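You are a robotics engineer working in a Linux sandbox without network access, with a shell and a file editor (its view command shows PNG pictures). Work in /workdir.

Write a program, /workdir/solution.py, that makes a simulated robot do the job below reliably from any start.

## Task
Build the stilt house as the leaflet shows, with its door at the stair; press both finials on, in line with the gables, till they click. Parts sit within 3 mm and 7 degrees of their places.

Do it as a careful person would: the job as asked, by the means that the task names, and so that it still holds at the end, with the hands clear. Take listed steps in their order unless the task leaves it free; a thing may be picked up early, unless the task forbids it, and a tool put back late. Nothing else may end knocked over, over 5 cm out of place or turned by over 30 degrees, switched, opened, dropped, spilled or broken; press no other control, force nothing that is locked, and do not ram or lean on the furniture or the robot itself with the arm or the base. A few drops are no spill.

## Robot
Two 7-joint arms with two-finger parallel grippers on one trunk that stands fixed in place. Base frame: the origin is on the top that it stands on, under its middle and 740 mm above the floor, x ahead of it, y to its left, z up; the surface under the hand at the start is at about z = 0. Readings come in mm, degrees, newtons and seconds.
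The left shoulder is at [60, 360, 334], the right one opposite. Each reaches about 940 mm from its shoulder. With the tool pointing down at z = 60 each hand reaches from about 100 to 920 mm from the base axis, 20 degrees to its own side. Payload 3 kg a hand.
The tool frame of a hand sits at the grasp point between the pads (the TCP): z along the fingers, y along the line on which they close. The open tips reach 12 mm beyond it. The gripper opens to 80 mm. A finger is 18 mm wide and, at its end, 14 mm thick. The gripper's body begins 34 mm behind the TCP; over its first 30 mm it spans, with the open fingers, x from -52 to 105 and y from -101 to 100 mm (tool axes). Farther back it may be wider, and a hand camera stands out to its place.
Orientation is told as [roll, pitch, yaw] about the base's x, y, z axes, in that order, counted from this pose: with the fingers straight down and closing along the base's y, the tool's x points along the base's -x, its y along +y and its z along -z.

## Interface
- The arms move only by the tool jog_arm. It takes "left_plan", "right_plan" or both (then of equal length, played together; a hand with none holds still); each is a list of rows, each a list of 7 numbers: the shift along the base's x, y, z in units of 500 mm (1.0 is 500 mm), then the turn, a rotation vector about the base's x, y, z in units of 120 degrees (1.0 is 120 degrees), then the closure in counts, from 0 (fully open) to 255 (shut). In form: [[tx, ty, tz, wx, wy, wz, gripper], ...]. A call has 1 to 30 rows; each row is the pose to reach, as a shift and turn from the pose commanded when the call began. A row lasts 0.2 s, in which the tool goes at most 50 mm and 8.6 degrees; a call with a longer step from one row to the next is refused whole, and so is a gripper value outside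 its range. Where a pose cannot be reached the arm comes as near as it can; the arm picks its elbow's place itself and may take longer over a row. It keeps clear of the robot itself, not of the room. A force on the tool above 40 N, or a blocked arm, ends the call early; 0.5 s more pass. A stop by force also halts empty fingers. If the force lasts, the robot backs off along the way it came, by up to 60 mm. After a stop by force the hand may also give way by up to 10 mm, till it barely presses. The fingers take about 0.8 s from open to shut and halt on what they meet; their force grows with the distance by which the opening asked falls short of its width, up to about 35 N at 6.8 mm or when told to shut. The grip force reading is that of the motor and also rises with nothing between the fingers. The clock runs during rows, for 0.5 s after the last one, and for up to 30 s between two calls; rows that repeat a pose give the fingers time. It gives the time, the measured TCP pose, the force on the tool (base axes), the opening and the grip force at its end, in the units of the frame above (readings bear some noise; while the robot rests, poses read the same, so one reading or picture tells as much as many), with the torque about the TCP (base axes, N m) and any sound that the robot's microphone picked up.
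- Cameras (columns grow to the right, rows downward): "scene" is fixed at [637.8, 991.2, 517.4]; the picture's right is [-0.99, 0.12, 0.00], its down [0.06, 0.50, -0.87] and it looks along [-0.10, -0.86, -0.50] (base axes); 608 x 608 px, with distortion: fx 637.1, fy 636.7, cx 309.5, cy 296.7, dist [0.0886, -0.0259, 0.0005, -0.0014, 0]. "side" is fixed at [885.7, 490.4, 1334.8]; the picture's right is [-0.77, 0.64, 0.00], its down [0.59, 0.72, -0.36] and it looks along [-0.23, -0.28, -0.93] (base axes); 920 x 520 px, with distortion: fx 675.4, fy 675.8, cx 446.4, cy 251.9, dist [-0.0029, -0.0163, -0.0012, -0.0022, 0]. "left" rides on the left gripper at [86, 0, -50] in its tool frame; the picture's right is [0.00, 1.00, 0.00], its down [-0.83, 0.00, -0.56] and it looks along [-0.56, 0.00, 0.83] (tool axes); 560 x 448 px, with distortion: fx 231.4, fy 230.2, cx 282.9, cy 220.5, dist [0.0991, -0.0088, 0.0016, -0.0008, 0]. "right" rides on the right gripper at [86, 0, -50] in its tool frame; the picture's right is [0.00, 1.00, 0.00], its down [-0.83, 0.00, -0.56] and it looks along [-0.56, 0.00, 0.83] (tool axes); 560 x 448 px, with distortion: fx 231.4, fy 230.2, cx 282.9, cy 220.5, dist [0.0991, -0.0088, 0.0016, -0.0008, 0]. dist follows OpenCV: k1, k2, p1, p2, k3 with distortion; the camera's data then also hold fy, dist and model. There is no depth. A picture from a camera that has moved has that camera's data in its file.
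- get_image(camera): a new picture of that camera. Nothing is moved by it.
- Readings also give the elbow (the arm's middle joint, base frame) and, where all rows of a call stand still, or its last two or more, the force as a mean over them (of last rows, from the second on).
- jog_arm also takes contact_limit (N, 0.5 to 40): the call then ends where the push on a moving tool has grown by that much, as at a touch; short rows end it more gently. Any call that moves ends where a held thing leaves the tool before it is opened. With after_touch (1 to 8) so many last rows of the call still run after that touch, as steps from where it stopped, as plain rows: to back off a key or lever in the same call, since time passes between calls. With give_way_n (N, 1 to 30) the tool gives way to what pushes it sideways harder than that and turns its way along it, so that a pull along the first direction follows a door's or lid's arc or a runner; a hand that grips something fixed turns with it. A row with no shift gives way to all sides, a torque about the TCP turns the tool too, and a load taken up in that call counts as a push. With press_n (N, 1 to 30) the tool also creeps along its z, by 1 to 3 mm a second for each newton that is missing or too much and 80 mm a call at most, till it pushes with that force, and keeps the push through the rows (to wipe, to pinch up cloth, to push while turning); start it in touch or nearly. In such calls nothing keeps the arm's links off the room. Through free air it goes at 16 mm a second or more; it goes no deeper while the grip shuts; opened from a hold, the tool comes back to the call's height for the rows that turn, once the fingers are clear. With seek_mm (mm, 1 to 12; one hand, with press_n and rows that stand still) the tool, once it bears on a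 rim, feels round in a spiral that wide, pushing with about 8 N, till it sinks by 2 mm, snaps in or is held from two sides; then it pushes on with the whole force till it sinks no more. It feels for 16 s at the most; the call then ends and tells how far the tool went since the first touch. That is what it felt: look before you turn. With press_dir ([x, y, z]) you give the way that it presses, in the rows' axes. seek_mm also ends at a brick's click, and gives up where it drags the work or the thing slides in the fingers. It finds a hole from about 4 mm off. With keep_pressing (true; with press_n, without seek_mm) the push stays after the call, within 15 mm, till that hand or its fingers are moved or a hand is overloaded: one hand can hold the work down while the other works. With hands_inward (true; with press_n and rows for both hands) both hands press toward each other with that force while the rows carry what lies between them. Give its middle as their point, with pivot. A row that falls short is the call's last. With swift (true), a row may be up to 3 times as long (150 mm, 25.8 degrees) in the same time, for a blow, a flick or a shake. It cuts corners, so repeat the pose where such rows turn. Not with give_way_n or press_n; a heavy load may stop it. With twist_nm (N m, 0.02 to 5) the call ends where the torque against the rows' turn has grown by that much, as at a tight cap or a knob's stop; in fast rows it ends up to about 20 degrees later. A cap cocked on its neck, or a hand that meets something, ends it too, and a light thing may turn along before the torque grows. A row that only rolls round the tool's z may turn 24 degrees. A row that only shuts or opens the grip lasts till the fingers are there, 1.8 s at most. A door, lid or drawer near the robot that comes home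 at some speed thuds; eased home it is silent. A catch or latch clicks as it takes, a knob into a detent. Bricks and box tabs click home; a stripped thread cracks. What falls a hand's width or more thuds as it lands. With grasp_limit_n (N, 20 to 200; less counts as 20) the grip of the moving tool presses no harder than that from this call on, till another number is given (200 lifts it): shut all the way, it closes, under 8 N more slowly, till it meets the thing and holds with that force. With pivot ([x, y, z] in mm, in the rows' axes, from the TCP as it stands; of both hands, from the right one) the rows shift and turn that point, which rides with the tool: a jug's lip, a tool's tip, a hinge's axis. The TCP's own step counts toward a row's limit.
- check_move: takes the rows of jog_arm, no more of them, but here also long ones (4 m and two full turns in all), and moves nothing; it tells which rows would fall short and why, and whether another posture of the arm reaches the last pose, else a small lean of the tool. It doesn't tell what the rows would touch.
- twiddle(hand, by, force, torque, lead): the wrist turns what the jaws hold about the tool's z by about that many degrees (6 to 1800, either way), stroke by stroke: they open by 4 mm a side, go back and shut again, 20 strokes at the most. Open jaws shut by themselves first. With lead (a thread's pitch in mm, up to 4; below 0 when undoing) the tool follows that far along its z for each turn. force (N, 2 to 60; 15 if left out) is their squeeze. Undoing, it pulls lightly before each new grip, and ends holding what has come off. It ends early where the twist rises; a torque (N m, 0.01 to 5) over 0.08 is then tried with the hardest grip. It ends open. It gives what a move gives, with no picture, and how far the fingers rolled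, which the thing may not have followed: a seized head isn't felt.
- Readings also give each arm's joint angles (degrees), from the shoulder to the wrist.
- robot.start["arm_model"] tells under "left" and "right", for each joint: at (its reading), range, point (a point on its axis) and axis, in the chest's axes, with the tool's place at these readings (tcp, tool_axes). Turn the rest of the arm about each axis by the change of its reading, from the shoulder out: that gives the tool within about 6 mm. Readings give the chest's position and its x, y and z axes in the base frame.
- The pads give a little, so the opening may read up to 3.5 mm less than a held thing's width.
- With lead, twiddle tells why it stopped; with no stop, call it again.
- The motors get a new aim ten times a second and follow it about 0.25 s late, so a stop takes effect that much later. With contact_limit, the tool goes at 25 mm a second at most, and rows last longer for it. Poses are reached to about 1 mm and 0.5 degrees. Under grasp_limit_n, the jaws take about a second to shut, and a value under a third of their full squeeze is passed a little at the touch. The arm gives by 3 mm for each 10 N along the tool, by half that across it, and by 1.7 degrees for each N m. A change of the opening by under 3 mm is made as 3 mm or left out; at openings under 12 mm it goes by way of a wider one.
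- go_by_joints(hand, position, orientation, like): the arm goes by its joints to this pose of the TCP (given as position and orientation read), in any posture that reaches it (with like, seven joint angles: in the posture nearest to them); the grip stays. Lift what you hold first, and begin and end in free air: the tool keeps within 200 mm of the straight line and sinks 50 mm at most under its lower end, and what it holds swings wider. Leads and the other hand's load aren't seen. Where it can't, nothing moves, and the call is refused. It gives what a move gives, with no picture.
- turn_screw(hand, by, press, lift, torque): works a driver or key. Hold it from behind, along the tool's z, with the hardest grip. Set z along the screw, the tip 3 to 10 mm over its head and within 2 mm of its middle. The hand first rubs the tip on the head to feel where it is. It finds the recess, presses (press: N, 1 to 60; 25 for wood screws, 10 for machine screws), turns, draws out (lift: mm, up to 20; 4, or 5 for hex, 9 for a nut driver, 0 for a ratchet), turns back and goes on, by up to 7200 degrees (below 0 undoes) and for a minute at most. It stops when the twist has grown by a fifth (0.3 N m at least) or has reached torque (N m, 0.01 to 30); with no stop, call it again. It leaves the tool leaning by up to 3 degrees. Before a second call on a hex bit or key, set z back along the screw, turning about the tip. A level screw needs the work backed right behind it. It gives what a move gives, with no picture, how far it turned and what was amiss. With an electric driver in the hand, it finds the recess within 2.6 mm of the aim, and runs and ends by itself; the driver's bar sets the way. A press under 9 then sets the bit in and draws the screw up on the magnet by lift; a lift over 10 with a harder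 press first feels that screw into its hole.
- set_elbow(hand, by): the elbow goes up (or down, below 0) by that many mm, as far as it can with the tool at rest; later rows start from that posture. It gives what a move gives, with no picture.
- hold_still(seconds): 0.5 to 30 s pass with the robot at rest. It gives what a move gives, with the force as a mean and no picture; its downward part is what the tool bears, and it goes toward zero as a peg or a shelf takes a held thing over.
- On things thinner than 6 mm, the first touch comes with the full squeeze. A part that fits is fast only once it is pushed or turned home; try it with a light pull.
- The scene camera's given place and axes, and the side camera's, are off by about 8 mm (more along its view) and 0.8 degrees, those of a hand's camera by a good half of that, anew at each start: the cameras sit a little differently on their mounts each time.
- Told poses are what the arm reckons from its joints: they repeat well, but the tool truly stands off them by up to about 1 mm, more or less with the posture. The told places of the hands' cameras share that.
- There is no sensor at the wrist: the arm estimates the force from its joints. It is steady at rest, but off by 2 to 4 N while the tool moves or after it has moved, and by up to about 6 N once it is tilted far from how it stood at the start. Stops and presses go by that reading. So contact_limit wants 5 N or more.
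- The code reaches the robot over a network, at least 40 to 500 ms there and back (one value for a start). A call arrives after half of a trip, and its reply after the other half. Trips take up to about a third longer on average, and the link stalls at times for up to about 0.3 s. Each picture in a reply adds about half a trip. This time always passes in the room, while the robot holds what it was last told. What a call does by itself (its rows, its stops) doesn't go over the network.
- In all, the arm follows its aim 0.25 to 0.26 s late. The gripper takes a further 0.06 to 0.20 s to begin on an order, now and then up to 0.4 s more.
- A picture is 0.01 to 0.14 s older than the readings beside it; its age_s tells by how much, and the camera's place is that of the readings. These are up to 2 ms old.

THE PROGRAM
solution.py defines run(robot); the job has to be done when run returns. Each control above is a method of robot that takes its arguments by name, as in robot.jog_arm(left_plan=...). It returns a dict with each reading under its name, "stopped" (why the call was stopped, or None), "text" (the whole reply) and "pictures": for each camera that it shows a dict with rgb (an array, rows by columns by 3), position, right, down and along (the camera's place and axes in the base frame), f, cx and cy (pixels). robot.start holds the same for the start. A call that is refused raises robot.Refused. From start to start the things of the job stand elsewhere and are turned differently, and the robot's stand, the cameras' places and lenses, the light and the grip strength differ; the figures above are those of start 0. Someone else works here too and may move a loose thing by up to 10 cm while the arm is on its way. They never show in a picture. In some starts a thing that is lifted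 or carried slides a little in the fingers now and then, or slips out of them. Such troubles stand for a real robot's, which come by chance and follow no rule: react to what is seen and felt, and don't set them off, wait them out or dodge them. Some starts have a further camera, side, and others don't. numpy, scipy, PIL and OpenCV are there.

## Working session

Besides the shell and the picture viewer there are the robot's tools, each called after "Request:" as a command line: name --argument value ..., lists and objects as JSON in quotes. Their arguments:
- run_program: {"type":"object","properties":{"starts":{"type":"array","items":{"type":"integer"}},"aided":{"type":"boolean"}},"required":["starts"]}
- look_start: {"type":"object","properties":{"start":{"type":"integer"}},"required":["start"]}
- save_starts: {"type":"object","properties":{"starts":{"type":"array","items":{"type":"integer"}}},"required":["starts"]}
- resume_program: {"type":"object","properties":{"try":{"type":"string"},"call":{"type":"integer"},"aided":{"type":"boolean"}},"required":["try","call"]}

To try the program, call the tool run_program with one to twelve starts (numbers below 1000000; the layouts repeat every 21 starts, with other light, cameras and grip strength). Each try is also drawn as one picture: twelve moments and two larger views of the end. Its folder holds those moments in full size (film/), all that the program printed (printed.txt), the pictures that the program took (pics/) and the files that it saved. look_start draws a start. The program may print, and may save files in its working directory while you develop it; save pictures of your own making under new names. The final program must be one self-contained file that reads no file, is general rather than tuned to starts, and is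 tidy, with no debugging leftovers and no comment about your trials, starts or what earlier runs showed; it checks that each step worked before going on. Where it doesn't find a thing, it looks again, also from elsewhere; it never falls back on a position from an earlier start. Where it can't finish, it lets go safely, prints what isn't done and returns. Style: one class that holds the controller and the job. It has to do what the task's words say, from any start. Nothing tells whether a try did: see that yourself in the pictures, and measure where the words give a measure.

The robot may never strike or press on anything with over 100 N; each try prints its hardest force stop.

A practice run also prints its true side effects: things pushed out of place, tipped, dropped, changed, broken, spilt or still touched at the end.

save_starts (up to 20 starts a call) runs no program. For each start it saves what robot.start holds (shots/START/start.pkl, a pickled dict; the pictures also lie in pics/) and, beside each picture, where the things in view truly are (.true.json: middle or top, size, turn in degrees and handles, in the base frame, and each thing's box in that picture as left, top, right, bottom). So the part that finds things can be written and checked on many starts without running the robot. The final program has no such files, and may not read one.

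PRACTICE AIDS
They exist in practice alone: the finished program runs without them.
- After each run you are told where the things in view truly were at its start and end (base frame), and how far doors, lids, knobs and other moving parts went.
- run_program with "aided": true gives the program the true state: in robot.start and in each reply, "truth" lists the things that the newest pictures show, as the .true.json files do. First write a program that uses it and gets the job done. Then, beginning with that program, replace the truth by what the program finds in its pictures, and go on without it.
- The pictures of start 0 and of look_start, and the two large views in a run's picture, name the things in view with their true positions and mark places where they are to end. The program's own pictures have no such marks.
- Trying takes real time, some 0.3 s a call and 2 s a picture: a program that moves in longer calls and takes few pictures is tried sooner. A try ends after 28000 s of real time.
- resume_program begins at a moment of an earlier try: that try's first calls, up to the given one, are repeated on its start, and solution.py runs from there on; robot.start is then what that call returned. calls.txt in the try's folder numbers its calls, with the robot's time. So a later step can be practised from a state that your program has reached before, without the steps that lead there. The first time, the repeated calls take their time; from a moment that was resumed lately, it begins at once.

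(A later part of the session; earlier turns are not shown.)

```bash
cd /workdir/src; cat p0_head.py p1_geometry.py p2_shapes.py
```

```text
"""Builds the stilt house with two arms and their hand cameras.

Every part is known by its shape. Its place is found by laying that shape over the pictures;
grips and ways are then chosen so that hands and arms stay clear of all that stands about.
Lengths are in mm, angles in degrees, and a pose is a 4 x 4 matrix in the base frame.
"""
import contextlib
import functools
import heapq
import itertools
from types import SimpleNamespace as Record

import cv2
import numpy as np
from numpy.linalg import inv, norm
from scipy.ndimage import maximum_filter, uniform_filter
from scipy.spatial import ConvexHull
from scipy.spatial.distance import cdist
from scipy.spatial.transform import Rotation


class StiltHouseBuilder:
    """The controller of both arms, and the job that it does."""

    HANDS = ("left", "right")
    TOOL_DOWN = np.diag([-1.0, 1.0, -1.0, 1.0])
    CAMERA_PLACE = np.array([86.0, 0.0, -50.0])
    # The ranges of hue and of saturation, and the most brightness, where the table counts as white.
    TINTS = {"any": (0, 0, 1, 0, 0), "grey": (-60, 300, 0, 0.16, 2), "pale": (28, 65, 0.12, 0.33, 2),
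             "green": (80, 135, 0.2, 1, 2), "teal": (140, 195, 0.2, 1, 2), "red": (-12, 12, 0.4, 1, 2),
             "clay": (8, 31, 0.28, 0.9, 2), "brown": (10, 62, 0.27, 0.8, 0.66),
             "tan": (30, 39.5, 0.3, 0.55, 2), "yellow": (38, 52, 0.36, 1, 2)}
    COLOURS = list(TINTS)
    DEPTH_GRID = 4
    RACKS = {"wall rack": ("window wall", "door wall", "gable", "gable"), "stilt rack": ("stilt",) * 4}
    FIXTURES = (*RACKS, "leaflet")
    # Whence each hand looks over its side: the point aimed at, distance, heading and dip.
    OUTLOOKS = {"right": [((500, -170, 0), 400, 10, 72), ((520, -170, 0), 400, 90, 65),
                          ((490, -130, 0), 420, 160, 58)],
                "left": [((580, 430, 0), 400, 0, 75), ((600, 450, 0), 400, -70, 80),
                         ((520, 200, 0), 420, -90, 70), ((320, 430, 0), 420, -170, 62),
                         ((330, 130, 50), 420, -160, 60)]}
    CUBE_EDGES = np.array([np.roll((share, a, b), k) for a in (0, 1) for b in (0, 1)
                           for k in range(3) for share in np.linspace(0, 1, 30)])
    # How far aside of its aim, along the pads, a part is set in at each try.
    NUDGES = (0, 0, 1.5, -1.5)
    LEAST_MERIT = 0.35
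    PASSING_SLACK = 12
    SHALLOW = (9.6, 10.4, 11.2, 12)
    SMALL = 45
    FAIR_COST = 150
    TRAVEL_GAP = 14.0
    FULL_OPENING = 80.0
    ROW_SHIFT, ROW_TURN = 45.0, 8.0

    def __init__(self, robot):
        self.robot = robot
        self.random = np.random.default_rng(0)
        self.shapes = self.make_shapes()
        self.arms = {hand: self.make_arm(hand) for hand in self.HANDS}
        self.feet = self.foot_balls()
        self.things, self.missing, self.seats = [], [], []
        self.board = self.table = None
        self.clicked = False
        self.note_readings(robot.start)

    # ------------------------------------------------------------------ geometry

    @staticmethod
    def pose(place=(0, 0, 0), turn=(0, 0, 0)):
        """The pose with this place and this rotation vector; both may be stacks."""
        place, turn = np.broadcast_arrays(np.asarray(place, float), np.asarray(turn, float))
        result = np.zeros(place.shape[:-1] + (4, 4))
        result[..., :3, :3] = Rotation.from_rotvec(np.radians(turn)).as_matrix()
        result[..., :3, 3] = place
        result[..., 3, 3] = 1
        return result

    @staticmethod
    def carry(pose, points):
        """Points of a pose's own frame in the outer frame."""
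        return points @ pose[:3, :3].T + pose[:3, 3]

    @staticmethod
    def difference(start, end):
        """The shift and the rotation vector that lead from one pose to another."""
        turn = cv2.Rodrigues(end[:3, :3] @ start[:3, :3].T)[0].ravel()
        return end[:3, 3] - start[:3, 3], np.degrees(turn)

    @staticmethod
    def unit(vectors):
        return vectors / (norm(vectors, axis=-1, keepdims=True) + 1e-9)

    @staticmethod
    def lean(pose, axis=(0, 0, 1)):
        """The angle between a pose's z and an axis."""
        return np.degrees(np.arccos(np.clip(pose[..., :3, 2] @ axis, -1, 1)))

    def moved(self, pose, shift=(0, 0, 0), turn=(0, 0, 0)):
        """A pose turned about its own origin and shifted, both in the outer axes."""
        result = self.pose(turn=turn) @ pose
        result[..., :3, 3] = pose[..., :3, 3] + shift
        return result

    def raised(self, pose, height):
        return self.moved(pose, (0, 0, height))

    def spun(self, yaw):
        return self.pose(turn=(0, 0, yaw))

    @staticmethod
    def rectangle(x, y, width, height):
        return np.array([[-1, -1], [1, -1], [1, 1], [-1, 1]]) * (width / 2, height / 2) + (x, y)

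    @staticmethod
    def oval(x, y, radii, corners=16):
        angles = np.arange(corners) * 2 * np.pi / corners
        return np.column_stack([np.cos(angles), np.sin(angles)]) * radii + (x, y)

    def rounded(self, width, height, radius):
        middles = self.rectangle(0, 0, width - 2 * radius, height - 2 * radius)
        points = np.vstack([self.oval(x, y, radius) for x, y in middles])
        return points[ConvexHull(points).vertices]

    @staticmethod
    def on_plane(outline, level, axis=2):
        return np.insert(np.asarray(outline, float), axis, level, axis=1)

    def prism(self, outline, low, high, axis=2):
        return np.vstack([self.on_plane(outline, level, axis) for level in (low, high)])

    def turned(self, profile, x=0, y=0):
        """The corners of a round solid, from pairs of radius and height."""
        return np.vstack([self.on_plane(self.oval(x, y, radius), z) for radius, z in profile])

    @staticmethod
    def depth_in(planes, points):
        """How deep points lie in a convex solid; negative outside."""
        return -(planes[:, :3] @ points.T + planes[:, 3:]).max(axis=0)

    # ------------------------------------------------------------------ the parts' shapes

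    def make_shape(self, solids, paint, lines=(), step=1.5, symmetry=1, hooks=(), **facts):
        """Samples the edges and the skin of a union of convex solids.

        paint names the colour at a point with a normal; lines are outlines on the faces,
        each with its face's normal; facts are kept with the shape.
        """
        hulls = [ConvexHull(corners) for corners in solids]
        planes = [np.unique(hull.equations.round(4), axis=0) for hull in hulls]
        edges, skin = [], []
        for index, hull in enumerate(hulls):
            others = planes[:index] + planes[index + 1:]
            edges.append(self.outer_edges(hull, others, step))
            skin.append(self.outer_skin(hull, others, 2 * step))
        for outline, normal in lines:
            ends = np.roll(outline, -1, axis=0) if len(outline) > 2 else outline[1:]
            edges += [self.edge_samples(a, b, normal, normal, step) for a, b in zip(outline, ends)]
        edges, skin = (self.random.permutation(np.vstack(rows)) for rows in (edges, skin))
        colours = np.array([self.COLOURS.index(paint(row[:3], row[3:])) for row in skin])
        painted = np.nonzero(colours)[0]
        ranks = [np.count_nonzero(colours[:k] == colours[k]) for k in painted]
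        spots = painted[np.argsort(ranks, kind="stable")]
        corners = np.vstack(solids)
        low, high = corners.min(axis=0), corners.max(axis=0)
        return Record(planes=planes, edges=edges, skin=skin[spots], colours=colours[spots],
                      corners=corners,
                      cloud=np.float32(np.vstack([corners, edges[:, :3], skin[:, :3]]).T.copy()),
                      step=step,
                      middle=(low + high) / 2, half=(high - low) / 2,
                      radius=norm(high - low) / 2, grasps=None, hooks=hooks,
                      twins=[self.spun(360 * k / symmetry) for k in range(symmetry)], **facts)

    def edge_samples(self, start, end, normal, other_normal, step):
        """Rows of point, direction and the normals of the two faces that meet there."""
        count = max(1, round(norm(end - start) / step))
        points = start + np.outer((np.arange(count) + 0.5) / count, end - start)
        rest = np.concatenate([self.unit(end - start), normal, other_normal])
        return np.hstack([points, np.tile(rest, (count, 1))])

    def covered(self, solids, points):
        return np.any([self.depth_in(planes, points) > 0 for planes in solids]
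                      + [np.zeros(len(points), bool)], axis=0)

    def outer_edges(self, hull, others, step):
        """A solid's edges, without those that are buried or where a face goes on flat."""
        normals, rows = hull.equations[:, :3], []
        for face, neighbours in enumerate(hull.neighbors):
            for corner, other in enumerate(neighbours):
                if other > face and normals[face] @ normals[other] < 0.9999:
                    start, end = hull.points[np.delete(hull.simplices[face], corner)]
                    rows.append(self.edge_samples(start, end, normals[face], normals[other], step))
        rows = np.vstack(rows)
        points, first, second = rows[:, :3], rows[:, 6:9], rows[:, 9:]
        keep = ~(self.covered(others, points + 0.2 * first)
                 & self.covered(others, points + 0.2 * second))
        for face, other in ((first, second), (second, first)):
            beyond = points + 0.5 * self.unit(other - face * (face * other).sum(1)[:, None])
            keep &= (self.covered(others, beyond + 0.1 * face)
                     | ~self.covered(others, beyond - 0.1 * face))
        return rows[keep]

    def some_faces(self, hull, count):
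        """Faces of a solid, drawn by lot in keeping with their sizes."""
        triangles = hull.points[hull.simplices]
        areas = norm(np.cross(*(triangles[:, k] - triangles[:, 0] for k in (1, 2))), axis=1)
        return self.random.choice(len(areas), count, p=areas / areas.sum())

    def outer_skin(self, hull, others, step):
        """Rows of point and normal, strewn over the free faces of a solid."""
        faces = self.some_faces(hull, int(hull.area / step ** 2))
        shares = self.random.dirichlet((1, 1, 1), len(faces))
        points = np.einsum("nk,nkd->nd", shares, hull.points[hull.simplices[faces]])
        normals = hull.equations[faces, :3]
        return np.hstack([points, normals])[~self.covered(others, points + 0.2 * normals)]

    def make_shapes(self):
        return {"board": self.board_shape(), "stilt": self.stilt_shape(),
                "floor": self.floor_shape(), "window wall": self.wall_shape(door=False),
                "door wall": self.wall_shape(door=True), "gable": self.gable_shape(),
                "jar": self.jar_shape(), "stair": self.stair_shape(), "roof": self.roof_shape(),
                "finial": self.finial_shape(), "leaflet": self.leaflet_shape(),
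                "stilt rack": self.rack_shape(178, 30, 18), "wall rack": self.rack_shape(197, 104, 16)}

    def rack_shape(self, length, width, height):
        solids = [self.prism(self.rectangle(0, 0, length, width), 4, height),
                  self.prism(self.rectangle(0, 0, length + 20, width + 20), 0, 4)]
        return self.make_shape(solids, lambda *_: "pale", step=2)

    def on_top(self, outlines, height, up=1.0):
        return [(self.on_plane(outline, height), np.array([0, 0, up])) for outline in outlines]

    def on_both_faces(self, outlines):
        return [(self.on_plane(outline, 2.5 * side, 1), np.array([0, side, 0.0]))
                for outline in outlines for side in (-1, 1)]

    def board_shape(self):
        holes = [self.rectangle(x, y, 12.4, 12.4) for x in (-44, 44) for y in (2, 44)]
        yard = self.oval(15.3, -60.9, (53.3, 30.5), 48)
        marks = [self.rectangle(0, -53.5, 33, 55), self.oval(47, -62, 10.4, 24)]
        marks += [np.array(pair) for pair in zip(yard, np.roll(yard, -1, axis=0))
                  if abs(pair[0][0] + pair[1][0]) > 36 or pair[0][1] < -60]

        def paint(point, normal):
            if normal[2] < 0.5:
                return "any"
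            in_yard = norm((point[:2] - (15.3, -60.9)) / (53.3, 30.5)) < 1
            return "pale" if in_yard else "green"

        return self.make_shape([self.prism(self.rounded(190, 190, 11.6), 0, 18)], paint,
                               self.on_top(holes + marks, 18), step=3, colour="green")

    def stilt_shape(self):
        solids = [self.prism(self.rectangle(0, 0, 11.8, 11.8), 0, 60),
                  self.turned([(3.4, 60), (3.4, 68), (1.7, 71)])]
        return self.make_shape(solids, lambda point, _: "brown" if point[2] < 60.1 else "any",
                               colour="brown", symmetry=4, pinches=[
                                   ((0, 0, z), axis, 12, (0, 7, 11, 15)) for z in (50, 40, 25, 10)
                                   for axis in np.eye(3)[:2]]
                               + [((x, y, 35.5), (0, 0, 1), 71, (7, 10))
                                  for x, y in [(0, 0), *self.oval(0, 0, 6, 4)]])

    def floor_shape(self):
        signs = list(itertools.product((-1, 1), repeat=2))
        holes = [self.oval(44 * x, 21 * y, 3.7, 12) for x, y in signs]
        holes += [self.rectangle(34 * x, 35.5 * y, 20.4, 5.4) for x, y in signs]
        holes += [self.rectangle(x, 0, 5.4, 36.4) for x in (-59.5, 59.5)]
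        solids = [self.prism(self.rounded(142, 96, 3), 0, 8),
                  self.prism(self.rectangle(0, 0, 55.8, 5.8), 8, 36)]
        return self.make_shape(
            solids, lambda point, normal: "tan" if abs(normal[2]) > 0.5 and point[2] < 9 else "any",
            self.on_top(holes, 8) + self.on_top(holes, 0, -1), step=2.5, colour="tan", symmetry=2,
            pinches=[((x, 0, 24), (0, 1, 0), 6, (0, 5)) for x in (0, -15, 15)]
            + [((x, 42 * side, 4), (0, 0, 1), 8, (0,), self.FAIR_COST) for x in (0, -62, 62) for side in (-1, 1)])

    def windows(self, places):
        return [self.rectangle(x, 28, *size) for x in places for size in ((22.5, 26.6), (16, 20))]

    def wall_shape(self, door):
        places = (-36, 36) if door else (-36, 0, 36)
        outlines = self.windows(places) + [[(-56, 45.6), (56, 45.6)]]
        boards = [self.rectangle(0, 25, 111.8, 50)]
        if door:
            outlines += [[(x, 0), (x, 42)] for x in (-15.2, 15.2)] + [[(-15, 42), (15, 42)]]
            boards = [self.rectangle(x, 25, 43.9, 50) for x in (-33.95, 33.95)]
            boards.append(self.rectangle(0, 44.5, 24, 11))
        boards += [self.rectangle(x, -4, 20, 8) for x in (-34, 34)]

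        def paint(point, normal):
            x, _, z = point
            framed = min(abs(x - place) for place in places) < 12 and abs(z - 28) < 14
            framed |= door and abs(x) < 16
            return "any" if framed or abs(normal[1]) < 0.5 or not 0 < z < 45 else "teal"

        by_faces = [(x, 42) for x in (0, -18, 18, -45, 45)] + [(x, 4) for x in (-45, 45)]
        by_edges = [(-34, 21, 58), (34, 21, 58), (-56, 25, 50), (56, 25, 50),
                    (0, 44.5, 11) if door else (0, 25, 50)]
        return self.make_shape([self.prism(board, -2.5, 2.5, 1) for board in boards], paint,
                               self.on_both_faces(outlines), step=2, colour="teal", symmetry=2, hooks=places,
                               pinches=[((x, 0, z), (0, 1, 0), 5, (0,)) for x, z in by_faces]
                               + [((x, 0, z), (0, 0, 1), width, self.SHALLOW) for x, z, width in by_edges])

    def gable_shape(self):
        outline = [(-38.9, 0), (38.9, 0), (38.9, 50), (3, 93), (-3, 93), (-38.9, 50)]
        boards = [outline, self.rectangle(0, -4, 36, 8)]
        outlines = self.windows([0]) + [[(-39, 46.8), (39, 46.8)], [(-36, 52), (36, 52)]]

        def paint(point, normal):
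            x, _, z = point
            framed = abs(x) < 12 and abs(z - 28) < 14
            return "any" if framed or abs(normal[1]) < 0.5 or not 0 < z < 46 else "yellow"

        return self.make_shape([self.prism(board, -2.5, 2.5, 1) for board in boards], paint,
                               self.on_both_faces(outlines), step=2, colour="yellow", symmetry=2, hooks=[0],
                               pinches=[((x, 0, z), (0, 1, 0), 5, (0,))
                                        for x, z in ((0, 70), (0, 78), (0, 87), (-28, 45), (28, 45), (0, 4))]
                               + [((0, 0, -11.5), (1, 0, 0), 36, self.SHALLOW)])

    def jar_shape(self):
        profiles = ([(9.6, 0), (9.6, 5)], [(9.6, 5), (14.5, 16), (14.5, 23.5), (9.1, 30)],
                    [(9.1, 30), (10.6, 33)])
        return self.make_shape([self.turned(profile) for profile in profiles],
                               lambda _, normal: "clay" if abs(normal[2]) < 0.9 else "any",
                               self.on_top([self.oval(0, 0, 8)], 33), colour="clay", symmetry=24,
                               pinches=[((0, 0, 20), (x, y, 0), 29, (0, 5, 8))
                                        for x, y in self.oval(0, 0, 1, 24)[:12]]
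                               + [((0, 0, 16.5), (0, 0, 1), 33, (3,))])

    def stair_shape(self):
        heights = 15 + 10.5 * np.arange(5)
        solids = [self.prism(self.rectangle(0, 10.8 * (k - 2), 32, 10.8), 0, height)
                  for k, height in enumerate(heights)]
        return self.make_shape(solids, lambda _, normal: "grey" if normal[1] > -0.5 else "any",
                               colour="grey", pinches=[((0, y, z), (1, 0, 0), 32, (0, 6))
                                                       for y, z in ((8, 36), (0, 28), (16, 46))]
                               + [((0, 0, 10), (0, 1, 0), 54, (10, 16)), ((0, 21.6, 28.5), (0, 0, 1), 57, (0, 10))])

    def roof_shape(self):
        solids = [self.prism([(-8, 60.8), (8, 60.8), (8, 82), (-8, 82)], -71, 71, 0)]
        for side in (-1, 1):
            slope = [(59.1 * side, 0), (53.9 * side, 0), (0, 64.1), (0, 70.3)]
            solids += [self.prism(slope, -71, 71, 0),
                       self.turned([(3, 82), (3, 88), (1.8, 90)], 57 * side)]

        def paint(point, normal):
            return "red" if point[2] < 82.1 and normal[2] > -0.1 else "any"

        return self.make_shape(solids, paint, step=2.5, colour="red", symmetry=2,
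                               pinches=[((x, 0, 76), (0, 1, 0), 16, (0, 4)) for x in (0, -20, 20)]
                               + [((x, 48 * side, 10), (0, 0.766 * side, 0.643), 4, (0,))
                                  for x in (0, -60, 60) for side in (-1, 1)])

    def finial_shape(self):
        solids = [self.prism(self.rectangle(0, 0, 16, 16), 0, 12)]
        for side in (-1, 1):
            along = np.array([side * np.sin(np.radians(35.5)), np.cos(np.radians(35.5))])
            across = np.array([along[1], -along[0]])
            arm = [(0, 17.6) + along * a + across * b for a in (-8.5, 18.85) for b in (-2.25, 2.25)]
            solids.append(self.prism(arm, -2, 2, 0))
        slanting = [(np.array([0, 1.5, 16.4]), np.array([0, 0.581, 0.814]), 37.8),
                    (np.array([0, 0, 6.0]), np.array([0, 0.927, 0.375]), 19.3)]
        socket = (self.on_plane(self.oval(0, 0, 3.15, 12), 0), np.array([0, 0, -1.0]))
        return self.make_shape(solids, lambda *_: "yellow", [socket], step=1, colour="yellow",
                               symmetry=2, pinches=[((0, 0, z), axis, 16, (3, 6, 9, 12))
                                                    for z in (9, 11) for axis in np.eye(3)[:2]]
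                               + [((0, 0, 17.1), (0, 0, 1), 34.3, (6, 9, 12))]
                               + [(point * (1, side, 1), axis * (1, side, 1), width, (7, 10), self.FAIR_COST)
                                  for point, axis, width in slanting for side in (-1, 1)])

    def leaflet_shape(self):
        solids = [self.prism([(-96, 0), (96, 0), (-55, 264), (-60, 264)], -210, 210, 1)]
        face = self.pose((96, 0, 0), (0, -29.8, 0)) @ self.pose(turn=(69.3, 69.3, 69.3))
        prints = [("red", 127, 56, 24), ("red", -25, 64, 12), ("red", 153, 149, 10),
                  ("green", -150, 228, 16), ("green", -50, 208, 14), ("green", -152, 116, 14),
                  ("green", 50, 206, 12), ("green", 152, 204, 10)]

        def paint(point, normal):
            place = self.carry(inv(face), point)[:2]
            gap, colour = min((norm(place - (x, y)) - size, tint) for tint, x, y, size in prints)
            facing = normal @ face[:3, 2] > 0.9
            return colour if facing and gap < 0 else "grey" if facing and gap > 40 else "any"

        outlines = [self.rectangle(127, 47.5, 68, 69), self.rectangle(127.5, 56.5, 53, 43)]
        lines = [(self.carry(face, self.on_plane(outline, 0)), face[:3, 2]) for outline in outlines]
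        return self.make_shape(solids, paint, lines, step=4, colour="red")
```

```bash
cd /workdir/src; cat p3_arm.py p4_motion.py p7_room.py
```

```text
    # ------------------------------------------------------------------ the arms

    def make_arm(self, hand):
        start = self.robot.start
        model = start["arm_model"][hand]
        chest = self.pose(start["chest position"])
        chest[:3, :3] = np.transpose(start["chest axes"])
        home = self.pose(model["tcp"])
        home[:3, :3] = Rotation.from_matrix(np.transpose(model["tool_axes"])).as_matrix()
        return Record(name=hand, at=np.array(model["at"]), limits=np.array(model["range"]),
                      points=self.carry(chest, np.array(model["point"])), home=chest @ home,
                      axes=self.unit(np.array(model["axis"]) @ chest[:3, :3].T),
                      eye=np.eye(4), sightings=[], bias=np.zeros(3), white=None,
                      vain=[], view=None, closure=0, load=None, grasp=None, width=0)

    def note_readings(self, reply):
        for hand, arm in self.arms.items():
            arm.told = self.pose(reply[f"{hand}_position"])
            arm.told[:3, :3] = Rotation.from_euler(
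                "xyz", reply[f"{hand}_orientation"], degrees=True).as_matrix()
            arm.told = arm.told @ self.TOOL_DOWN
            arm.tool = self.moved(arm.told, arm.bias)
            arm.joints = np.array(reply[f"{hand}_joint angles"], float)
            arm.opening = reply[f"{hand}_gripper_width"]
            arm.force = np.array(reply[f"{hand}_wrist_force"], float)
            if arm.load:
                arm.load.pose = arm.tool @ arm.grasp

    def other(self, arm):
        return self.arms["left" if arm.name == "right" else "right"]

    @staticmethod
    def chain(arm, joints):
        """The tool's pose, and a point and the axis of each joint, at these angles."""
        turns = Rotation.from_rotvec(arm.axes * np.radians(joints - arm.at)[:, None]).as_matrix()
        link, points, axes = np.eye(4), np.empty((7, 3)), np.empty((7, 3))
        for k, turn in enumerate(turns):
            points[k] = link[:3, :3] @ arm.points[k] + link[:3, 3]
            axes[k] = link[:3, :3] @ arm.axes[k]
            link[:3, :3] = link[:3, :3] @ turn
            link[:3, 3] = points[k] - link[:3, :3] @ arm.points[k]
        return link @ arm.home, points, axes

    def solve(self, arm, goal, joints, rounds=8):
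        """Joint angles near the given ones that reach a pose, or None."""
        low, high = arm.limits[:, 0] + 2, arm.limits[:, 1] - 2
        for _ in range(rounds):
            tool, points, axes = self.chain(arm, joints)
            shift, turn = self.difference(tool, goal)
            if norm(shift) < 1 and norm(turn) < 0.5:
                return joints
            error = np.concatenate([shift / 300, np.radians(turn)])
            error *= min(1, 0.5 / norm(error))
            rates = np.hstack([np.cross(axes, tool[:3, 3] - points) / 300, axes]).T
            for _ in range(2):
                step = np.degrees(rates.T @ np.linalg.solve(rates @ rates.T + 1e-3 * np.eye(6),
                                                            error))
                stuck = ((joints <= low) & (step < 0)) | ((joints >= high) & (step > 0))
                if not stuck.any():
                    break
                rates[:, stuck] = 0
            joints = np.clip(joints + step, low, high)
        return None

    def posture_for(self, arm, goal):
        """Joint angles for a pose, found from the plain posture that faces it."""
        x, y, _ = goal[:3, 3] - 200 * goal[:3, 2] - arm.points[0]
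        joints = np.array([np.degrees(np.arctan2(y, x)) * arm.axes[0, 2], 10, 0, 125, 0, 45, 0])
        tool, _, axes = self.chain(arm, joints)
        twist = self.twist(tool, goal) * np.sign(axes[6, 2])
        middle = arm.limits[6].mean()
        joints[6] = np.clip((twist - middle + 180) % 360 - 180 + middle, *arm.limits[6])
        return self.solve(arm, goal, joints, rounds=25)

    @staticmethod
    def twist(start, end):
        """The part about the vertical of the turn between two poses."""
        turn = end[..., :2, :3] @ start[:2, :3].T
        return np.degrees(np.arctan2(turn[..., 1, 0] - turn[..., 0, 1], turn[..., 0, 0] + turn[..., 1, 1]))

    def link_balls(self, arm):
        """Rows of middle and radius that enclose the arm from its elbow to its flange."""
        tool, points, axes = self.chain(arm, arm.joints)
        elbow, wrist, flange = points[3], points[4], points[6]
        back = axes[4] * np.sign(axes[4] @ (elbow - wrist))
        balls = [(*points[2], 72), (*elbow, 75), (*wrist, 56)]
        balls += [(*(wrist + back * length), 60) for length in (90, 170, 250, 330)]
        balls += [(*(wrist + back * length + axes[5] * side), 52)
                  for length in (0, 80) for side in (-70, 70)]
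        balls += [(*(flange - tool[:3, 2] * length), 52) for length in (50, 105, 145)]
        return np.array(balls)

    def foot_balls(self):
        """Rows of middle and radius that enclose the columns under both shoulders."""
        return np.array([(x + ahead, y, z, radius) for x, y, _ in
                         (arm.points[0] for arm in self.arms.values())
                         for ahead, z, radius in ((-25, 20, 105), (0, 110, 70), (0, 190, 68),
                                                  (0, 260, 75), (0, 335, 125))])

    def arm_balls(self, arm):
        """Rows of middle and radius that enclose the arm with its hand and its load."""
        hand = np.array([(0, -70, -70, 52), (0, 0, -70, 58), (0, 70, -70, 52), (0, 0, -130, 90),
                         (85, 0, -55, 30), (0, -35, -10, 38), (0, 35, -10, 38)], float)
        if arm.load:
            hand = np.vstack([hand, [*self.carry(arm.grasp, arm.load.shape.middle),
                                     arm.load.shape.radius]])
        hand[:, :3] = self.carry(arm.tool, hand[:, :3])
        return np.vstack([self.link_balls(arm), hand])

    @staticmethod
    def hand_boxes(opening):
        """The hand in its tool frame as boxes by two corners; the first four are the fingers."""
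        half = opening / 2
        return np.array([[(-9.5, half, -10), (9.5, half + 15, 12)],
                         [(-9.5, -half - 15, -10), (9.5, -half, 12)],
                         [(-11, half, -36), (11, half + 26, -10)],
                         [(-11, -half - 26, -36), (11, -half, -10)],
                         [(-21, -102, -52), (21, 102, -34)],
                         [(-32, -104, -105), (32, 104, -52)],
                         [(-53, -18, -88), (-27, 18, -37)],
                         [(70, -16, -90), (107, 16, -43)],
                         [(30, -8, -100), (75, 8, -65)],
                         [(-47, -100, -155), (47, 100, -100)]], float)

    # ------------------------------------------------------------------ moving

    def rows(self, arm, poses):
        """The rows that lead a tool from where it stands through these poses."""
        return [[*(shift / 500).tolist(), *(turn / 120).tolist(), arm.closure]
                for shift, turn in (self.difference(arm.tool, pose) for pose in poses)]

    def line(self, start, end, step=ROW_SHIFT):
        """Poses a row apart on the straight way between two poses."""
        shift, turn = self.difference(start, end)
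        count = int(max(norm(shift) / step, norm(turn) / self.ROW_TURN)) + 1
        return [self.moved(start, shift * k / count, turn * k / count) for k in range(1, count + 1)]

    def note_move(self, reply):
        """Takes in the reply to a move. Tells whether the move went to its end."""
        self.note_readings(reply)
        self.clicked |= any(sound in str(reply.get("heard")) for sound in ("snap", "click"))
        for arm in self.arms.values():
            if arm.load and arm.opening < arm.width - 3.5:
                self.lose(arm.load, "has left the fingers")
        return not reply["stopped"] and "out of reach" not in reply["text"]

    def jog(self, arm, poses, **options):
        """Leads a tool through poses. Tells whether it went to their end without a stop."""
        for first in range(0, len(poses), 20):
            plan = {f"{arm.name}_plan": self.rows(arm, poses[first:first + 20])}
            if not self.note_move(self.robot.jog_arm(**plan, **options)):
                return False
        return True

    def change_posture(self, arm, joints):
        """Brings an arm into another posture, with its tool where it is."""
        turn = Rotation.from_matrix((arm.told @ self.TOOL_DOWN)[:3, :3])
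        try:
            return self.note_move(self.robot.go_by_joints(
                hand=arm.name, position=arm.told[:3, 3].tolist(),
                orientation=turn.as_euler("xyz", degrees=True).tolist(), like=joints.tolist()))
        except self.robot.Refused:
            arm.vain.append(arm.tool)
            return False

    def glide(self, arm, goal, step=ROW_SHIFT, **options):
        return self.jog(arm, self.line(arm.tool, goal, step), **options)

    def set_opening(self, arm, opening):
        arm.closure = int(round(255 * (1 - min(opening, self.FULL_OPENING) / self.FULL_OPENING)))
        self.jog(arm, [arm.tool])

    def arc(self, arm, start, end, twist):
        """Poses a row apart on a way round the shoulder, turning about the vertical by twist."""
        centre = arm.points[0, :2]
        near, far = (complex(*(pose[:2, 3] - centre)) for pose in (start, end))
        sweep = np.angle(far / near)
        _, swing = self.difference(start, self.moved(end, turn=(0, 0, -twist)))
        rise = end[2, 3] - start[2, 3]
        length = norm([abs(far) - abs(near), sweep * max(abs(near), abs(far)), rise])
        count = int(max(length / self.ROW_SHIFT, norm([twist, norm(swing)]) / self.ROW_TURN)) + 1
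        poses = []
        for share in np.arange(1, count + 1) / count:
            place = near * np.exp(1j * sweep * share) * (1 + (abs(far / near) - 1) * share) - near
            poses.append(self.moved(self.moved(start, turn=swing * share),
                                    (place.real, place.imag, rise * share), (0, 0, twist * share)))
        return poses

    def view_pose(self, target, distance, heading, dip):
        """The tool pose from which the camera looks at a point along a heading, dipping by dip."""
        tool = self.spun(heading) @ self.pose(turn=(0, dip - 56, 0)) @ self.TOOL_DOWN
        camera = np.array([86, 0, -50]) + distance * np.array([-0.56, 0, 0.83])
        return self.moved(tool, np.asarray(target) - tool[:3, :3] @ camera)

    # ------------------------------------------------------------------ keeping clear

    def standing(self, *left_out):
        """The things that no hand holds; a missing one is taken to be where it was last."""
        return self.without(self.things + self.missing,
                            [*left_out, *(arm.load for arm in self.arms.values())])

    @staticmethod
    def box_distances(boxes, points):
        """The distance of each column of points from the nearest of some boxes."""
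        outside = np.maximum(boxes[:, 0, :, None] - points, points - boxes[:, 1, :, None])
        return np.sqrt((np.maximum(outside, 0) ** 2).sum(axis=1).min(axis=0))

    def box_gap(self, boxes, pose, things, most=25.0):
        """How far boxes in a pose's frame are from some things."""
        inverse = inv(pose)
        for thing in things:
            seen, doubt = inverse @ thing.pose, 3 if thing.kind == "leaflet" else 0
            middle = self.carry(seen, thing.shape.middle)
            reach = abs(seen[:3, :3]) @ thing.shape.half + most + doubt
            near = ((boxes[:, 0] < middle + reach) & (boxes[:, 1] > middle - reach)).all(axis=1)
            if most > 0 and near.any():
                points = np.float32(seen[:3, :3]) @ thing.shape.cloud + np.float32(seen[:3, 3:])
                most = min(most, self.box_distances(np.float32(boxes[near]), points).min() - doubt)
        return most

    @staticmethod
    def least(boxes, pose, axis):
        """The least coordinate along one of the base's axes of boxes in a pose's frame."""
        row = pose[..., axis, :3]
        reach = row @ boxes.sum(axis=1).T - abs(row) @ (boxes[:, 1] - boxes[:, 0]).T
        return reach.min(axis=-1) / 2 + pose[..., axis, 3]

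    def hand_gap(self, tool, opening, things, most=25.0):
        """How far a hand is from things, from the shoulders' columns and from what lies behind.

        The very tips of the fingers do not count: they may come down on what a flat part lies on.
        """
        boxes, feet = self.hand_boxes(opening), self.feet
        columns = self.box_distances(boxes, self.carry(inv(tool), feet[:, :3]).T) - feet[:, 3]
        boxes[:2, 1, 2] -= 2
        if self.least(boxes[:2], tool, 2) < 2:
            return 0
        gap = min(self.least(boxes[2:], tool, 2), self.least(boxes, tool, 0), columns.min())
        return self.box_gap(boxes, tool, things, min(gap, most))

    def load_gap(self, shape, pose, things):
        """How far a carried part is from things and the table, less the way that it may slide."""
        box, slide = np.array([[shape.middle - shape.half, shape.middle + shape.half]]), min(0.4 * shape.radius, 20)
        return min(self.carry(pose, shape.corners)[:, 2].min(), self.box_gap(box, pose, things, 25 + slide)) - slide

    def link_gap(self, arm, things):
        """How far an arm's links are from the table and from things."""
        balls = self.link_balls(arm)
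        gap = (balls[:, 2] - balls[:, 3]).min()
        for thing in things:
            reach = norm(balls[:, :3] - self.middle(thing), axis=1) - thing.shape.radius
            near = balls[reach - balls[:, 3] < 25]
            if len(near):
                points = self.carry(thing.pose, thing.shape.cloud.T[::3])
                gap = min(gap, (cdist(near[:, :3], points) - near[:, 3:]).min() - 5)
        return gap

    def gap_between(self, arm, other):
        first, second = self.arm_balls(arm), self.arm_balls(other)
        return (cdist(first[:, :3], second[:, :3]) - first[:, 3:] - second[:, 3]).min()

    def gap_to_things(self, arm, things):
        """How far an arm with its hand and load is from things."""
        gaps = [self.hand_gap(arm.tool, arm.opening, things), self.link_gap(arm, things)]
        if arm.load:
            gaps.append(self.load_gap(arm.load.shape, arm.tool @ arm.grasp, things))
        return min(gaps)

    def gap(self, arm):
        """How far an arm with its hand and load is from all else."""
        return min(self.gap_to_things(arm, self.standing()), self.gap_between(arm, self.other(arm)))

    @staticmethod
    def leeway(arm, joints):
        """How far the joint nearest to a limit is from it."""
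        return abs(arm.limits - joints[:, None]).min()

    def stance(self, arm, tool, **changes):
        """An arm as it would stand with its tool at a pose, or None if it does not reach it.

        An arm that holds a part may go a little farther than one that has yet to choose its grip.
        """
        shift, turn = self.difference(arm.tool, tool)
        near, grace = arm.load and norm(shift) < 120 and norm(turn) < 20, 2 * bool(arm.load)
        joints = self.solve(arm, tool, arm.joints, 15) if near else self.posture_for(arm, tool)
        if joints is None or self.leeway(arm, joints) < (2.5 if near else 5 - grace):
            return None
        strain = max(14 - abs(arm.limits[6] - joints[6]).min(), abs(joints[2]) - 40, abs(joints[4]) - 120)
        return self.changed(arm, tool=tool, joints=joints, **changes) if near or strain < 2 * grace else None

    def following(self, arm, poses):
        """An arm as it would stand at each of these poses in turn, as far as it gets."""
        joints, least = arm.joints, min(2.3, self.leeway(arm, arm.joints))
        for pose in poses:
            joints = self.solve(arm, pose, joints)
            if joints is None or self.leeway(arm, joints) < least:
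                return
            yield self.changed(arm, tool=pose, joints=joints)

    def follow(self, arm, poses):
        """An arm's stances at all these poses, or None if it falls short."""
        stances = list(self.following(arm, poses))
        return stances if len(stances) == len(poses) else None

    def porches(self, stance):
        """Poses by way of which a tool may come or go: straight above, or upright and well out."""
        tool, shoulder = stance.tool, stance.points[0, :2]
        out = tool[:2, 3] - shoulder
        place = (*(shoulder + self.unit(out) * np.clip(norm(out), 400, 600)), tool[2, 3])
        upright = self.pose(place, (0, 0, self.twist(self.TOOL_DOWN, tool))) @ self.TOOL_DOWN
        for height in (170, 240, 310, 390):
            above, beside = (self.raised(pose, max(0, height - pose[2, 3])) for pose in (tool, upright))
            yield from ([above], [above, beside], [beside])

    def clear_run(self, start, poses, gap):
        """An arm's stances at these poses for as long as it stays clear by a measure."""
        slack = gap(start) - 1
        return list(itertools.takewhile(
            lambda each: gap(each) > min(self.TRAVEL_GAP - 3, slack + 0.2 * norm((each.tool - start.tool)[:2])),
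            self.following(start, poses)))

    def leg(self, start, corners, gap):
        """Stances a row apart on a clear way through corners, resting at each; or None."""
        stances = [start]
        for corner in corners:
            last = stances[-1]
            if not np.allclose(last.tool, corner, atol=0.01):
                poses = self.arc(last, last.tool, corner, self.twist(last.tool, corner))
                way = self.clear_run(last, poses, gap)
                if len(way) < len(poses):
                    return None
                stances += way + way[-1:]
        return stances

    def may_swing(self, stance, joints):
        """Whether an arm has room to change into another posture with its tool where it is."""
        count = int(abs(joints - stance.joints).max() / 8) + 2
        for passing in np.linspace(stance.joints, joints, count):
            tool = self.chain(stance, passing)[0]
            if (norm((tool - stance.tool)[:, 3]) > 120 or
                    self.gap(self.changed(stance, tool=tool, joints=passing)) < self.TRAVEL_GAP + 6):
                return False
        return stance.tool[2, 3] > 160 and all(norm((stance.tool - vain)[:, 3]) > 80 for vain in stance.vain[-4:])

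    def crossing(self, leaving, coming):
        """The legs that join a way out to a way in, which is given from its end; or None.

        The arm's posture drifts as it goes. So the way between is followed from both its ends,
        and where they meet the arm changes from the one posture into the other.
        """
        here, there = leaving[-1], coming[-1]
        twist = self.twist(here.tool, there.tool)
        for turn in (twist, twist - 360 * np.sign(twist)):
            poses = [here.tool] + self.arc(here, here.tool, there.tool, turn)
            ahead = self.clear_run(here, poses, self.gap)
            behind = self.clear_run(there, poses[::-1], self.gap)
            shared = range(len(poses) - len(behind), len(ahead))
            for k in sorted({shared[n * (len(shared) - 1) // 2] for n in range(3) if shared}):
                first = leaving + ahead[:k + 1]
                second = behind[:len(poses) - k][::-1] + coming[::-1]
                drift = abs(first[-1].joints - second[0].joints).max()
                if drift < min(14, self.leeway(there, coming[0].joints) - 2) and self.keeps_to(first[-1], second):
                    return [first + second[1:]]
                if drift < 150 and self.keeps_to(second[0], second) and self.may_swing(first[-1], second[0].joints):
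                    return [first, second]
        return None

    def keeps_to(self, start, stances):
        """Whether an arm that follows the tool of these stances ends in about the last one's posture."""
        way = self.follow(start, [stance.tool for stance in stances])
        return way is not None and abs(way[-1].joints - stances[-1].joints).max() < 14

    def route(self, arm, goal):
        """A clear way to a stance, as legs of stances with a change of posture between; or None."""
        ends = (arm, self.changed(arm, tool=goal.tool, joints=goal.joints))
        if self.gap(ends[1]) < 8:
            return None
        porches = [[[]] + list(self.porches(end)) for end in ends]
        way = functools.cache(lambda end, k: self.leg(ends[end], porches[end][k], self.gap))
        pairs = itertools.product(*(range(len(each)) for each in porches))
        pairs = sorted(pairs, key=lambda pair: max(pair) + 2 * abs(pair[0] - pair[1]))
        usable = ((way(0, out), way(1, back)) for out, back in pairs if way(0, out) and way(1, back))
        return next(filter(None, itertools.starmap(self.crossing, itertools.islice(usable, 25))), None)

    def try_travel(self, arm, goal):
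        """Takes an arm to a stance if there is a clear way. Tells whether it got there."""
        legs = goal and self.route(arm, goal)
        return bool(legs) and all(
            (leg is legs[0] or self.change_posture(arm, leg[0].joints))
            and self.jog(arm, self.without_rest(arm, [each.tool for each in leg])) for leg in legs)

    @staticmethod
    def without_rest(arm, poses):
        """Poses without those at their start where the tool already is."""
        return list(itertools.dropwhile(lambda pose: np.allclose(pose, arm.tool, atol=0.01), poses))

    def park(self, arm, *others):
        """Takes an arm up and out to its own side, if it can be, clear of some stances of the other."""
        side = np.sign(arm.points[0, 1])
        stances = (self.stance(arm, self.pose((x, side * y, 320)) @ self.TOOL_DOWN)
                   for x, y in ((480, 440), (420, 540), (560, 380), (330, 700)))
        stances = sorted(filter(None, stances),
                         key=lambda stance: any(self.gap_between(stance, other) < 25 for other in others))
        return any(self.try_travel(arm, stance) for stance in stances)

    def travel(self, arm, goal):
        """Takes an arm to a stance, after sending the other arm aside if need be."""
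        for aside in (None, self.other(arm), arm, self.other(arm)):
            if aside:
                self.park(aside, *[goal] * (aside is not arm))
            if self.try_travel(arm, goal):
                return
        arm.vain.append(goal.tool)
        raise RuntimeError(f"the {arm.name} hand finds no way")
```

```bash
cd /workdir/src; cat p91_handle.py
```

```text
    # ------------------------------------------------------------------ picking and placing

    def house(self):
        return [self.board] + [thing for thing in self.things if thing.seat]

    @staticmethod
    def home(seat):
        return seat.base.pose @ seat.pose

    def lose(self, thing, reason):
        """Puts a thing down as missing, and ends the present attempt."""
        self.miss(thing)
        raise RuntimeError(f"the {thing.kind} {reason}")

    def confirm(self, thing, views):
        """Measures a lying part anew."""
        turn = thing.kind != "jar" or abs(thing.pose[2, 2]) < 0.9
        merit = self.search_about(thing, views, thing.pose, self.spread((2, 2, 0), (0, 0, 3 * turn)),
                                  self.on_level(2, 4 * turn))
        if merit < (0.2 if thing.astray else 0.3):
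            self.lose(thing, "is not where it was")

    def lift(self, arm, rise):
        """Takes a tool up from a grip, slowly at first."""
        start, slow, out, top = (self.over(arm.tool, height) for height in (0, 15, 30, rise))
        self.jog(arm, self.line(start, slow, 5) + self.line(slow, out, 20) + self.line(out, top, 20))

    def close_on(self, arm, thing, grasp, poses):
        """Leads open fingers through poses onto a part and shuts them. Tells whether they hold it."""
        opening = arm.opening
        self.jog(arm, poses, contact_limit=9)
        if norm((arm.tool - poses[-1])[:, 3]) < 2.5:
            self.set_opening(arm, 0)
            if max(0 if grasp.rough else grasp.width - 4.5, 1.5) < arm.opening < grasp.width + 3:
                arm.load, arm.grasp = thing, inv(arm.tool) @ thing.pose
                arm.width = min(grasp.width, arm.opening + 1.5)
                return True
            self.set_opening(arm, opening)
        return False

    def grip(self, thing, plan):
        """Comes down on a part and takes hold of it."""
        top, out, tool = (self.over(thing.pose @ plan.grasp.tool, height) for height in (plan.pick.rise, 29, 0))
        self.glide(plan.arm, top)
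        if not self.close_on(plan.arm, thing, plan.grasp, self.line(top, out, 10) + self.line(out, tool, 10)):
            plan.arm.vain.append(tool)
            self.lift(plan.arm, plan.pick.rise)
            self.lose(thing, "is not felt where it was seen")

    def approach(self, plan):
        self.set_opening(plan.arm, plan.pick.low.opening)
        self.travel(plan.arm, plan.pick.top)

    def pick(self, thing, plan):
        self.approach(plan)
        self.confirm(thing, [self.look(plan.arm)])
        self.grip(thing, plan)
        self.lift(plan.arm, plan.pick.rise)

    def two_views(self, arm):
        """A view of each hand; where they disagree, that of this hand counts."""
        views = [self.look(arm), self.look(self.other(arm))]
        views[0].play, views[1].play = 0.15, 1.0
        return views

    def measure_house(self, views):
        self.fit(views, [(self.house(), self.spread((1.5, 1.5, 0.4), (0.02, 0.02, 0.5)))], (5, 3, 2))

    def both_views(self, arm):
        """A view of each hand, and the house measured anew as the working hand sees it."""
        views = self.two_views(arm)
        self.measure_house(views)
        if self.merit(self.board, views) < 0.2:
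            self.lose(self.board, "is not where it was")
        return views

    def search_load(self, arm, views, slack):
        """Seeks a held part in the plane of the pads, more widely if it has slid. Tells its merit."""
        for shift, turn, count in ((4, 5, 1200), (12, 5, 5000), (16, 20, 6000), (4, 5, 1200)):
            start, slide = arm.load.pose, self.spread((shift, 0.3, shift), (0.5, turn, 0.5), arm.tool)
            merit = self.search_about(arm.load, views, arm.tool, slide, slack, count)
            if merit > 0.6 and self.travelled(arm.load, start) < 2:
                break
        return merit

    def measure_load(self, arm, views, base=None):
        """Measures how a part sits in the fingers, and where the part that is to bear it is.

        Tells whether the part is made out, and how far it has slid.
        """
        load, start = arm.load, arm.load.pose
        slack = self.spread((1.5, 0.5, 1.5), (0.7, 2, 0.7), arm.tool)
        merit = self.search_load(arm, views, slack)
        plain = merit > self.LEAST_MERIT + 0.1 * (self.travelled(load, start) > 10)
        if not plain:
            load.pose = start
        groups = [([load], slack)]
        if base:
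            groups.append(([base], self.spread((0.4, 0.4, 0.3), (0.1, 0.1, 0.3))))
        if base and base is not self.board:
            groups.append((self.without(self.house(), [base]), self.spread(0.2, 0.05)))
        self.fit(views, groups, (3, 2, 1.5, 1.5))
        arm.grasp = inv(arm.tool) @ load.pose
        return plain, self.travelled(load, start)

    def lower(self, arm, goal, entry):
        """Lowers a held part into its place. Tells how far above it the part has stopped."""
        tool = goal @ inv(arm.grasp)
        high = self.raised(tool, entry + 2)
        if self.glide(arm, high, 5, contact_limit=12):
            self.jog(arm, [high] + self.line(high, self.raised(tool, -0.8), 1.5), contact_limit=8)
        return arm.tool[2, 3] - tool[2, 3]

    def rub_in(self, arm, height, radius):
        """Leads a part that bears on a rim round a spiral, so lightly that what is below stays.

        The part stands that high above its place; tells how high it stands afterwards.
        """
        level, shares = arm.tool[2, 3] - height, np.linspace(0, 1, 19)
        places = radius * (0.4 + 0.6 * shares) * np.exp(4.5j * np.pi * shares)
        spiral = [self.moved(arm.tool, (place.real, place.imag, 0)) for place in places]
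        self.jog(arm, spiral + [arm.tool], press_n=2, press_dir=[0, 0, -1])
        self.glide(arm, self.raised(arm.tool, level - 0.8 - arm.tool[2, 3]), 1.5, contact_limit=8)
        return arm.tool[2, 3] - level

    def release(self, arm, access):
        arm.load = None
        self.set_opening(arm, access.low.opening)
        self.lift(arm, access.rise)

    def put_down(self, plan):
        """Sets a held part down on the table."""
        arm, thing = plan.arm, plan.arm.load
        self.travel(arm, plan.place.top)
        self.measure_load(arm, [self.look(arm)])
        access = self.way_in(thing, self.raised(plan.pose, 3))
        self.lower(arm, self.raised(plan.pose, -2), 8)
        self.release(arm, access)
        thing.pose, thing.astray = plan.pose, False

    def drag(self, thing, plan):
        """Draws a part along with a corner of the shut fingers in its window, and then looks for it."""
        arm, shift = plan.arm, (plan.place.low.tool - plan.pick.low.tool)[:3, 3] * (1, 1, 0)
        self.approach(plan)
        self.confirm(thing, [self.look(arm)])
        top, out, tool = (self.over(thing.pose @ plan.grasp.tool, height) for height in (plan.pick.rise, 29, 0))
        self.glide(arm, top)
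        self.jog(arm, self.line(top, out, 10) + self.line(out, self.raised(tool, -7), 4), contact_limit=6)
        strokes = int(norm(shift) / 46) + 1
        for _ in range(strokes if norm((arm.tool - tool)[:, 3]) < 8 else 0):
            stroke = [arm.tool] * 4 + self.line(arm.tool, self.moved(arm.tool, shift / strokes), 3)
            if not self.jog(arm, stroke, press_n=5, press_dir=[0, 0, -1]):
                break
        thing.pose = self.moved(thing.pose, (arm.tool - tool)[:3, 3])
        self.lift(arm, plan.place.rise)
        self.lose(thing, "had to be drawn out")

    def hand_over(self, plan):
        """Passes a held part to the other hand."""
        giver, taker, thing = plan.first.arm, plan.second.arm, plan.first.arm.load
        self.park(taker)
        self.set_opening(taker, plan.taking.near.opening)
        self.travel(giver, plan.giving.near)
        if not self.try_travel(taker, plan.taking.away):
            raise RuntimeError("the hands do not get together")
        self.measure_load(giver, self.two_views(taker))
        if not self.hands_fit(self.present_grasp(giver), plan.second.grasp, 2):
            raise RuntimeError(f"the {thing.kind} has slid too far in the fingers")
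        tool = thing.pose @ plan.second.grasp.tool
        self.glide(taker, tool @ self.pose((0, 0, -60)))
        taken = self.close_on(taker, thing, plan.second.grasp, self.line(taker.tool, tool, 10))
        leaver, stances = (giver, plan.giving) if taken else (taker, plan.taking)
        leaver.load = None
        self.set_opening(leaver, stances.near.opening)
        self.glide(leaver, leaver.tool @ inv(stances.near.tool) @ stances.away.tool, 15)
        if not taken:
            raise RuntimeError(f"the other hand does not get hold of the {thing.kind}")
        self.measure_load(taker, self.two_views(taker))

    def bring_over(self, arm, seat, twin):
        """Carries a held part high over its seat, and looks at it from new sides till it is plain."""
        thing, watcher = arm.load, self.other(arm)
        for _ in range(3):
            access = self.way_in(thing, self.home(seat) @ twin)
            self.travel(arm, access.top)
            self.post_watcher(thing, access, seat.entry + 7)
            plain, slide = self.measure_load(arm, self.both_views(arm), seat.base)
            if plain and slide < 5:
                break
            watcher.vain.append(watcher.tool)

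    def hover(self, arm, seat, twin):
        """Holds a part just over its seat and measures both there. Returns the stances for going in.

        A gable comes down a little farther out, so that it passes the ends of the walls.
        """
        access = self.way_in(arm.load, self.home(seat) @ twin)
        outward = (seat.kind == "gable") * self.unit((self.home(seat) - seat.base.pose)[:2, 3])
        for _ in range(3):
            self.glide(arm, self.moved(access.low.tool, (*4 * outward, seat.entry + 7)), 15, contact_limit=12)
            _, slide = self.measure_load(arm, self.both_views(arm), seat.base)
            access = self.way_in(arm.load, self.home(seat) @ twin)
            if slide < 4:
                break
        return access

    def goes_in(self, arm, seat, aim):
        """Lowers a held part toward a seat and rubs it in if need be. Tells whether it is in."""
        height = self.lower(arm, aim, seat.entry)
        for radius in () if seat.kind == "finial" else (2, 3.2):
            if 0.35 * seat.entry <= height < seat.entry + 3:
                height = self.rub_in(arm, height, radius)
        return height < 0.35 * seat.entry

    def insert(self, arm, seat, twin):
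        """Sets a held part into its seat. If it stays out, it is lifted and tried a little aside."""
        thing = arm.load
        self.bring_over(arm, seat, twin)
        top = arm.tool[2, 3]
        try:
            for nudge in self.NUDGES:
                access = self.hover(arm, seat, twin)
                goal = self.home(seat) @ twin
                along_pads = self.unit(np.cross(access.low.tool[:3, 1], (0, 0, 1)))
                if self.goes_in(arm, seat, self.moved(goal, nudge * along_pads)):
                    self.release(arm, access)
                    thing.pose = goal
                    return
            arm.vain.append(arm.tool)
            raise RuntimeError(f"the {thing.kind} does not go in")
        except RuntimeError:
            self.lift(arm, max(30, top - arm.tool[2, 3]))
            raise

    def way_in(self, thing, goal):
        """The stances for setting a held part down at a pose."""
        plan = self.plan_move(thing, [goal])
        if not plan:
            raise RuntimeError(f"the {thing.kind} has slid too far in the fingers")
        return plan.place

    def check_seat(self, arm, thing):
        """Measures a part that was let go, and notes whether it sits in a seat."""
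        anchor, pose = self.board.pose, thing.pose
        views = self.both_views(arm)
        thing.pose = self.board.pose @ inv(anchor) @ pose
        if thing.kind == "finial":
            self.measure_roof(views, thing)
        turn = 0 if thing.kind == "jar" else 3
        self.fit(views, [([thing], self.spread(1.5, (2, 2, turn)))], (4, 3, 2, 1.5, 1.5))
        self.settle(thing)
        if self.merit(thing, views) < self.LEAST_MERIT or not thing.seat:
            self.lose(thing, "is not seen in its seat")

    def measure_roof(self, views, finial):
        """Measures how far the roof, with its finials, has slid along its ridge."""
        roof, = self.of_kind("roof")
        group = [roof] + [each for each in self.of_kind("finial") if each.seat or each is finial]
        self.fit(views, [(group, self.spread((3, 0.2, 0.2), 0.1, roof.pose))], (6, 4, 3, 2, 1.5))

    def roof_slip(self):
        """The shift by which the roof stands off its seat along its ridge."""
        roof, = self.of_kind("roof")
        home = self.home(roof.seat)
        return home[:3, 0] * (home[:3, 0] @ (roof.pose - home)[:3, 3])

    def sits(self, thing, seat):
        """Whether a part sits in a seat. A loose finial may be turned anyhow, and the roof may slide."""
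        seen = inv(self.home(seat)) @ thing.pose @ self.nearest_twin(thing, seat)
        loose, turn = seat.kind == "finial" and not seat.clicked, abs(self.twist(np.eye(4), seen))
        off = (seen[:3, 3] - (0, 0, 2 * loose)) * (0.4 if seat.kind == "roof" else 1, 1, 1)
        return (norm(off) < 2.5 + loose and self.lean(seen) < 6 + 4 * loose
                and (turn < 6 or loose or seat.kind == "jar"))

    def settle(self, thing):
        """Notes the seat that a part sits in. One that bears others takes on the seat's sides."""
        thing.seat = next((seat for seat in self.seats if seat.kind == thing.kind and self.sits(thing, seat)), None)
        if thing.seat and any(seat.base is thing for seat in self.seats):
            thing.pose = thing.pose @ self.nearest_twin(thing, thing.seat)

    def nearest_twin(self, thing, seat):
        """The turn that leaves a part looking the same and brings it most in line with a seat."""
        return min(thing.shape.twins, key=lambda twin: abs(self.twist(self.home(seat), thing.pose @ twin)))

    def press_on(self, finial, seat):
        """Takes a finial on its peg by its cross, turns it and presses it home.

        The hand also keeps the roof from sliding along its ridge, and draws it back if it has.
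        """
        cross = self.pose((0, 0, 25.5), (0, 0, 90)) @ self.TOOL_DOWN
        grasps = [Record(tool=twin @ cross, width=4, rough=False, cost=0) for twin in finial.shape.twins]
        twin = self.nearest_twin(finial, seat)
        plan = self.plan_move(finial, [self.home(seat) @ twin], grasps)
        if not plan:
            raise RuntimeError("no hand can turn the finial")
        arm = plan.arm
        self.approach(plan)
        self.post_watcher(finial, plan.pick, 0)
        self.check_seat(arm, finial)
        self.grip(finial, plan)
        slip = self.roof_slip()
        tool = self.moved(arm.tool, -slip, (0, 0, self.twist(finial.pose, self.home(seat) @ twin)))
        self.glide(arm, tool, 1)
        for thing in [seat.base] + [each for each in self.of_kind("finial") if each.seat]:
            thing.pose = self.moved(thing.pose, -slip)
        self.clicked = seat.clicked
        for force in (8, 12, 16, 20, 25, 30, 30):
            if not self.clicked:
                self.jog(arm, [self.raised(tool, arm.tool[2, 3] - tool[2, 3])] * 8, press_n=force)
        seat.clicked = self.clicked
        self.release(arm, plan.place)
        finial.pose = self.home(seat) @ twin
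        self.check_seat(arm, finial)
        if not seat.clicked:
            raise RuntimeError("the finial does not click")
```

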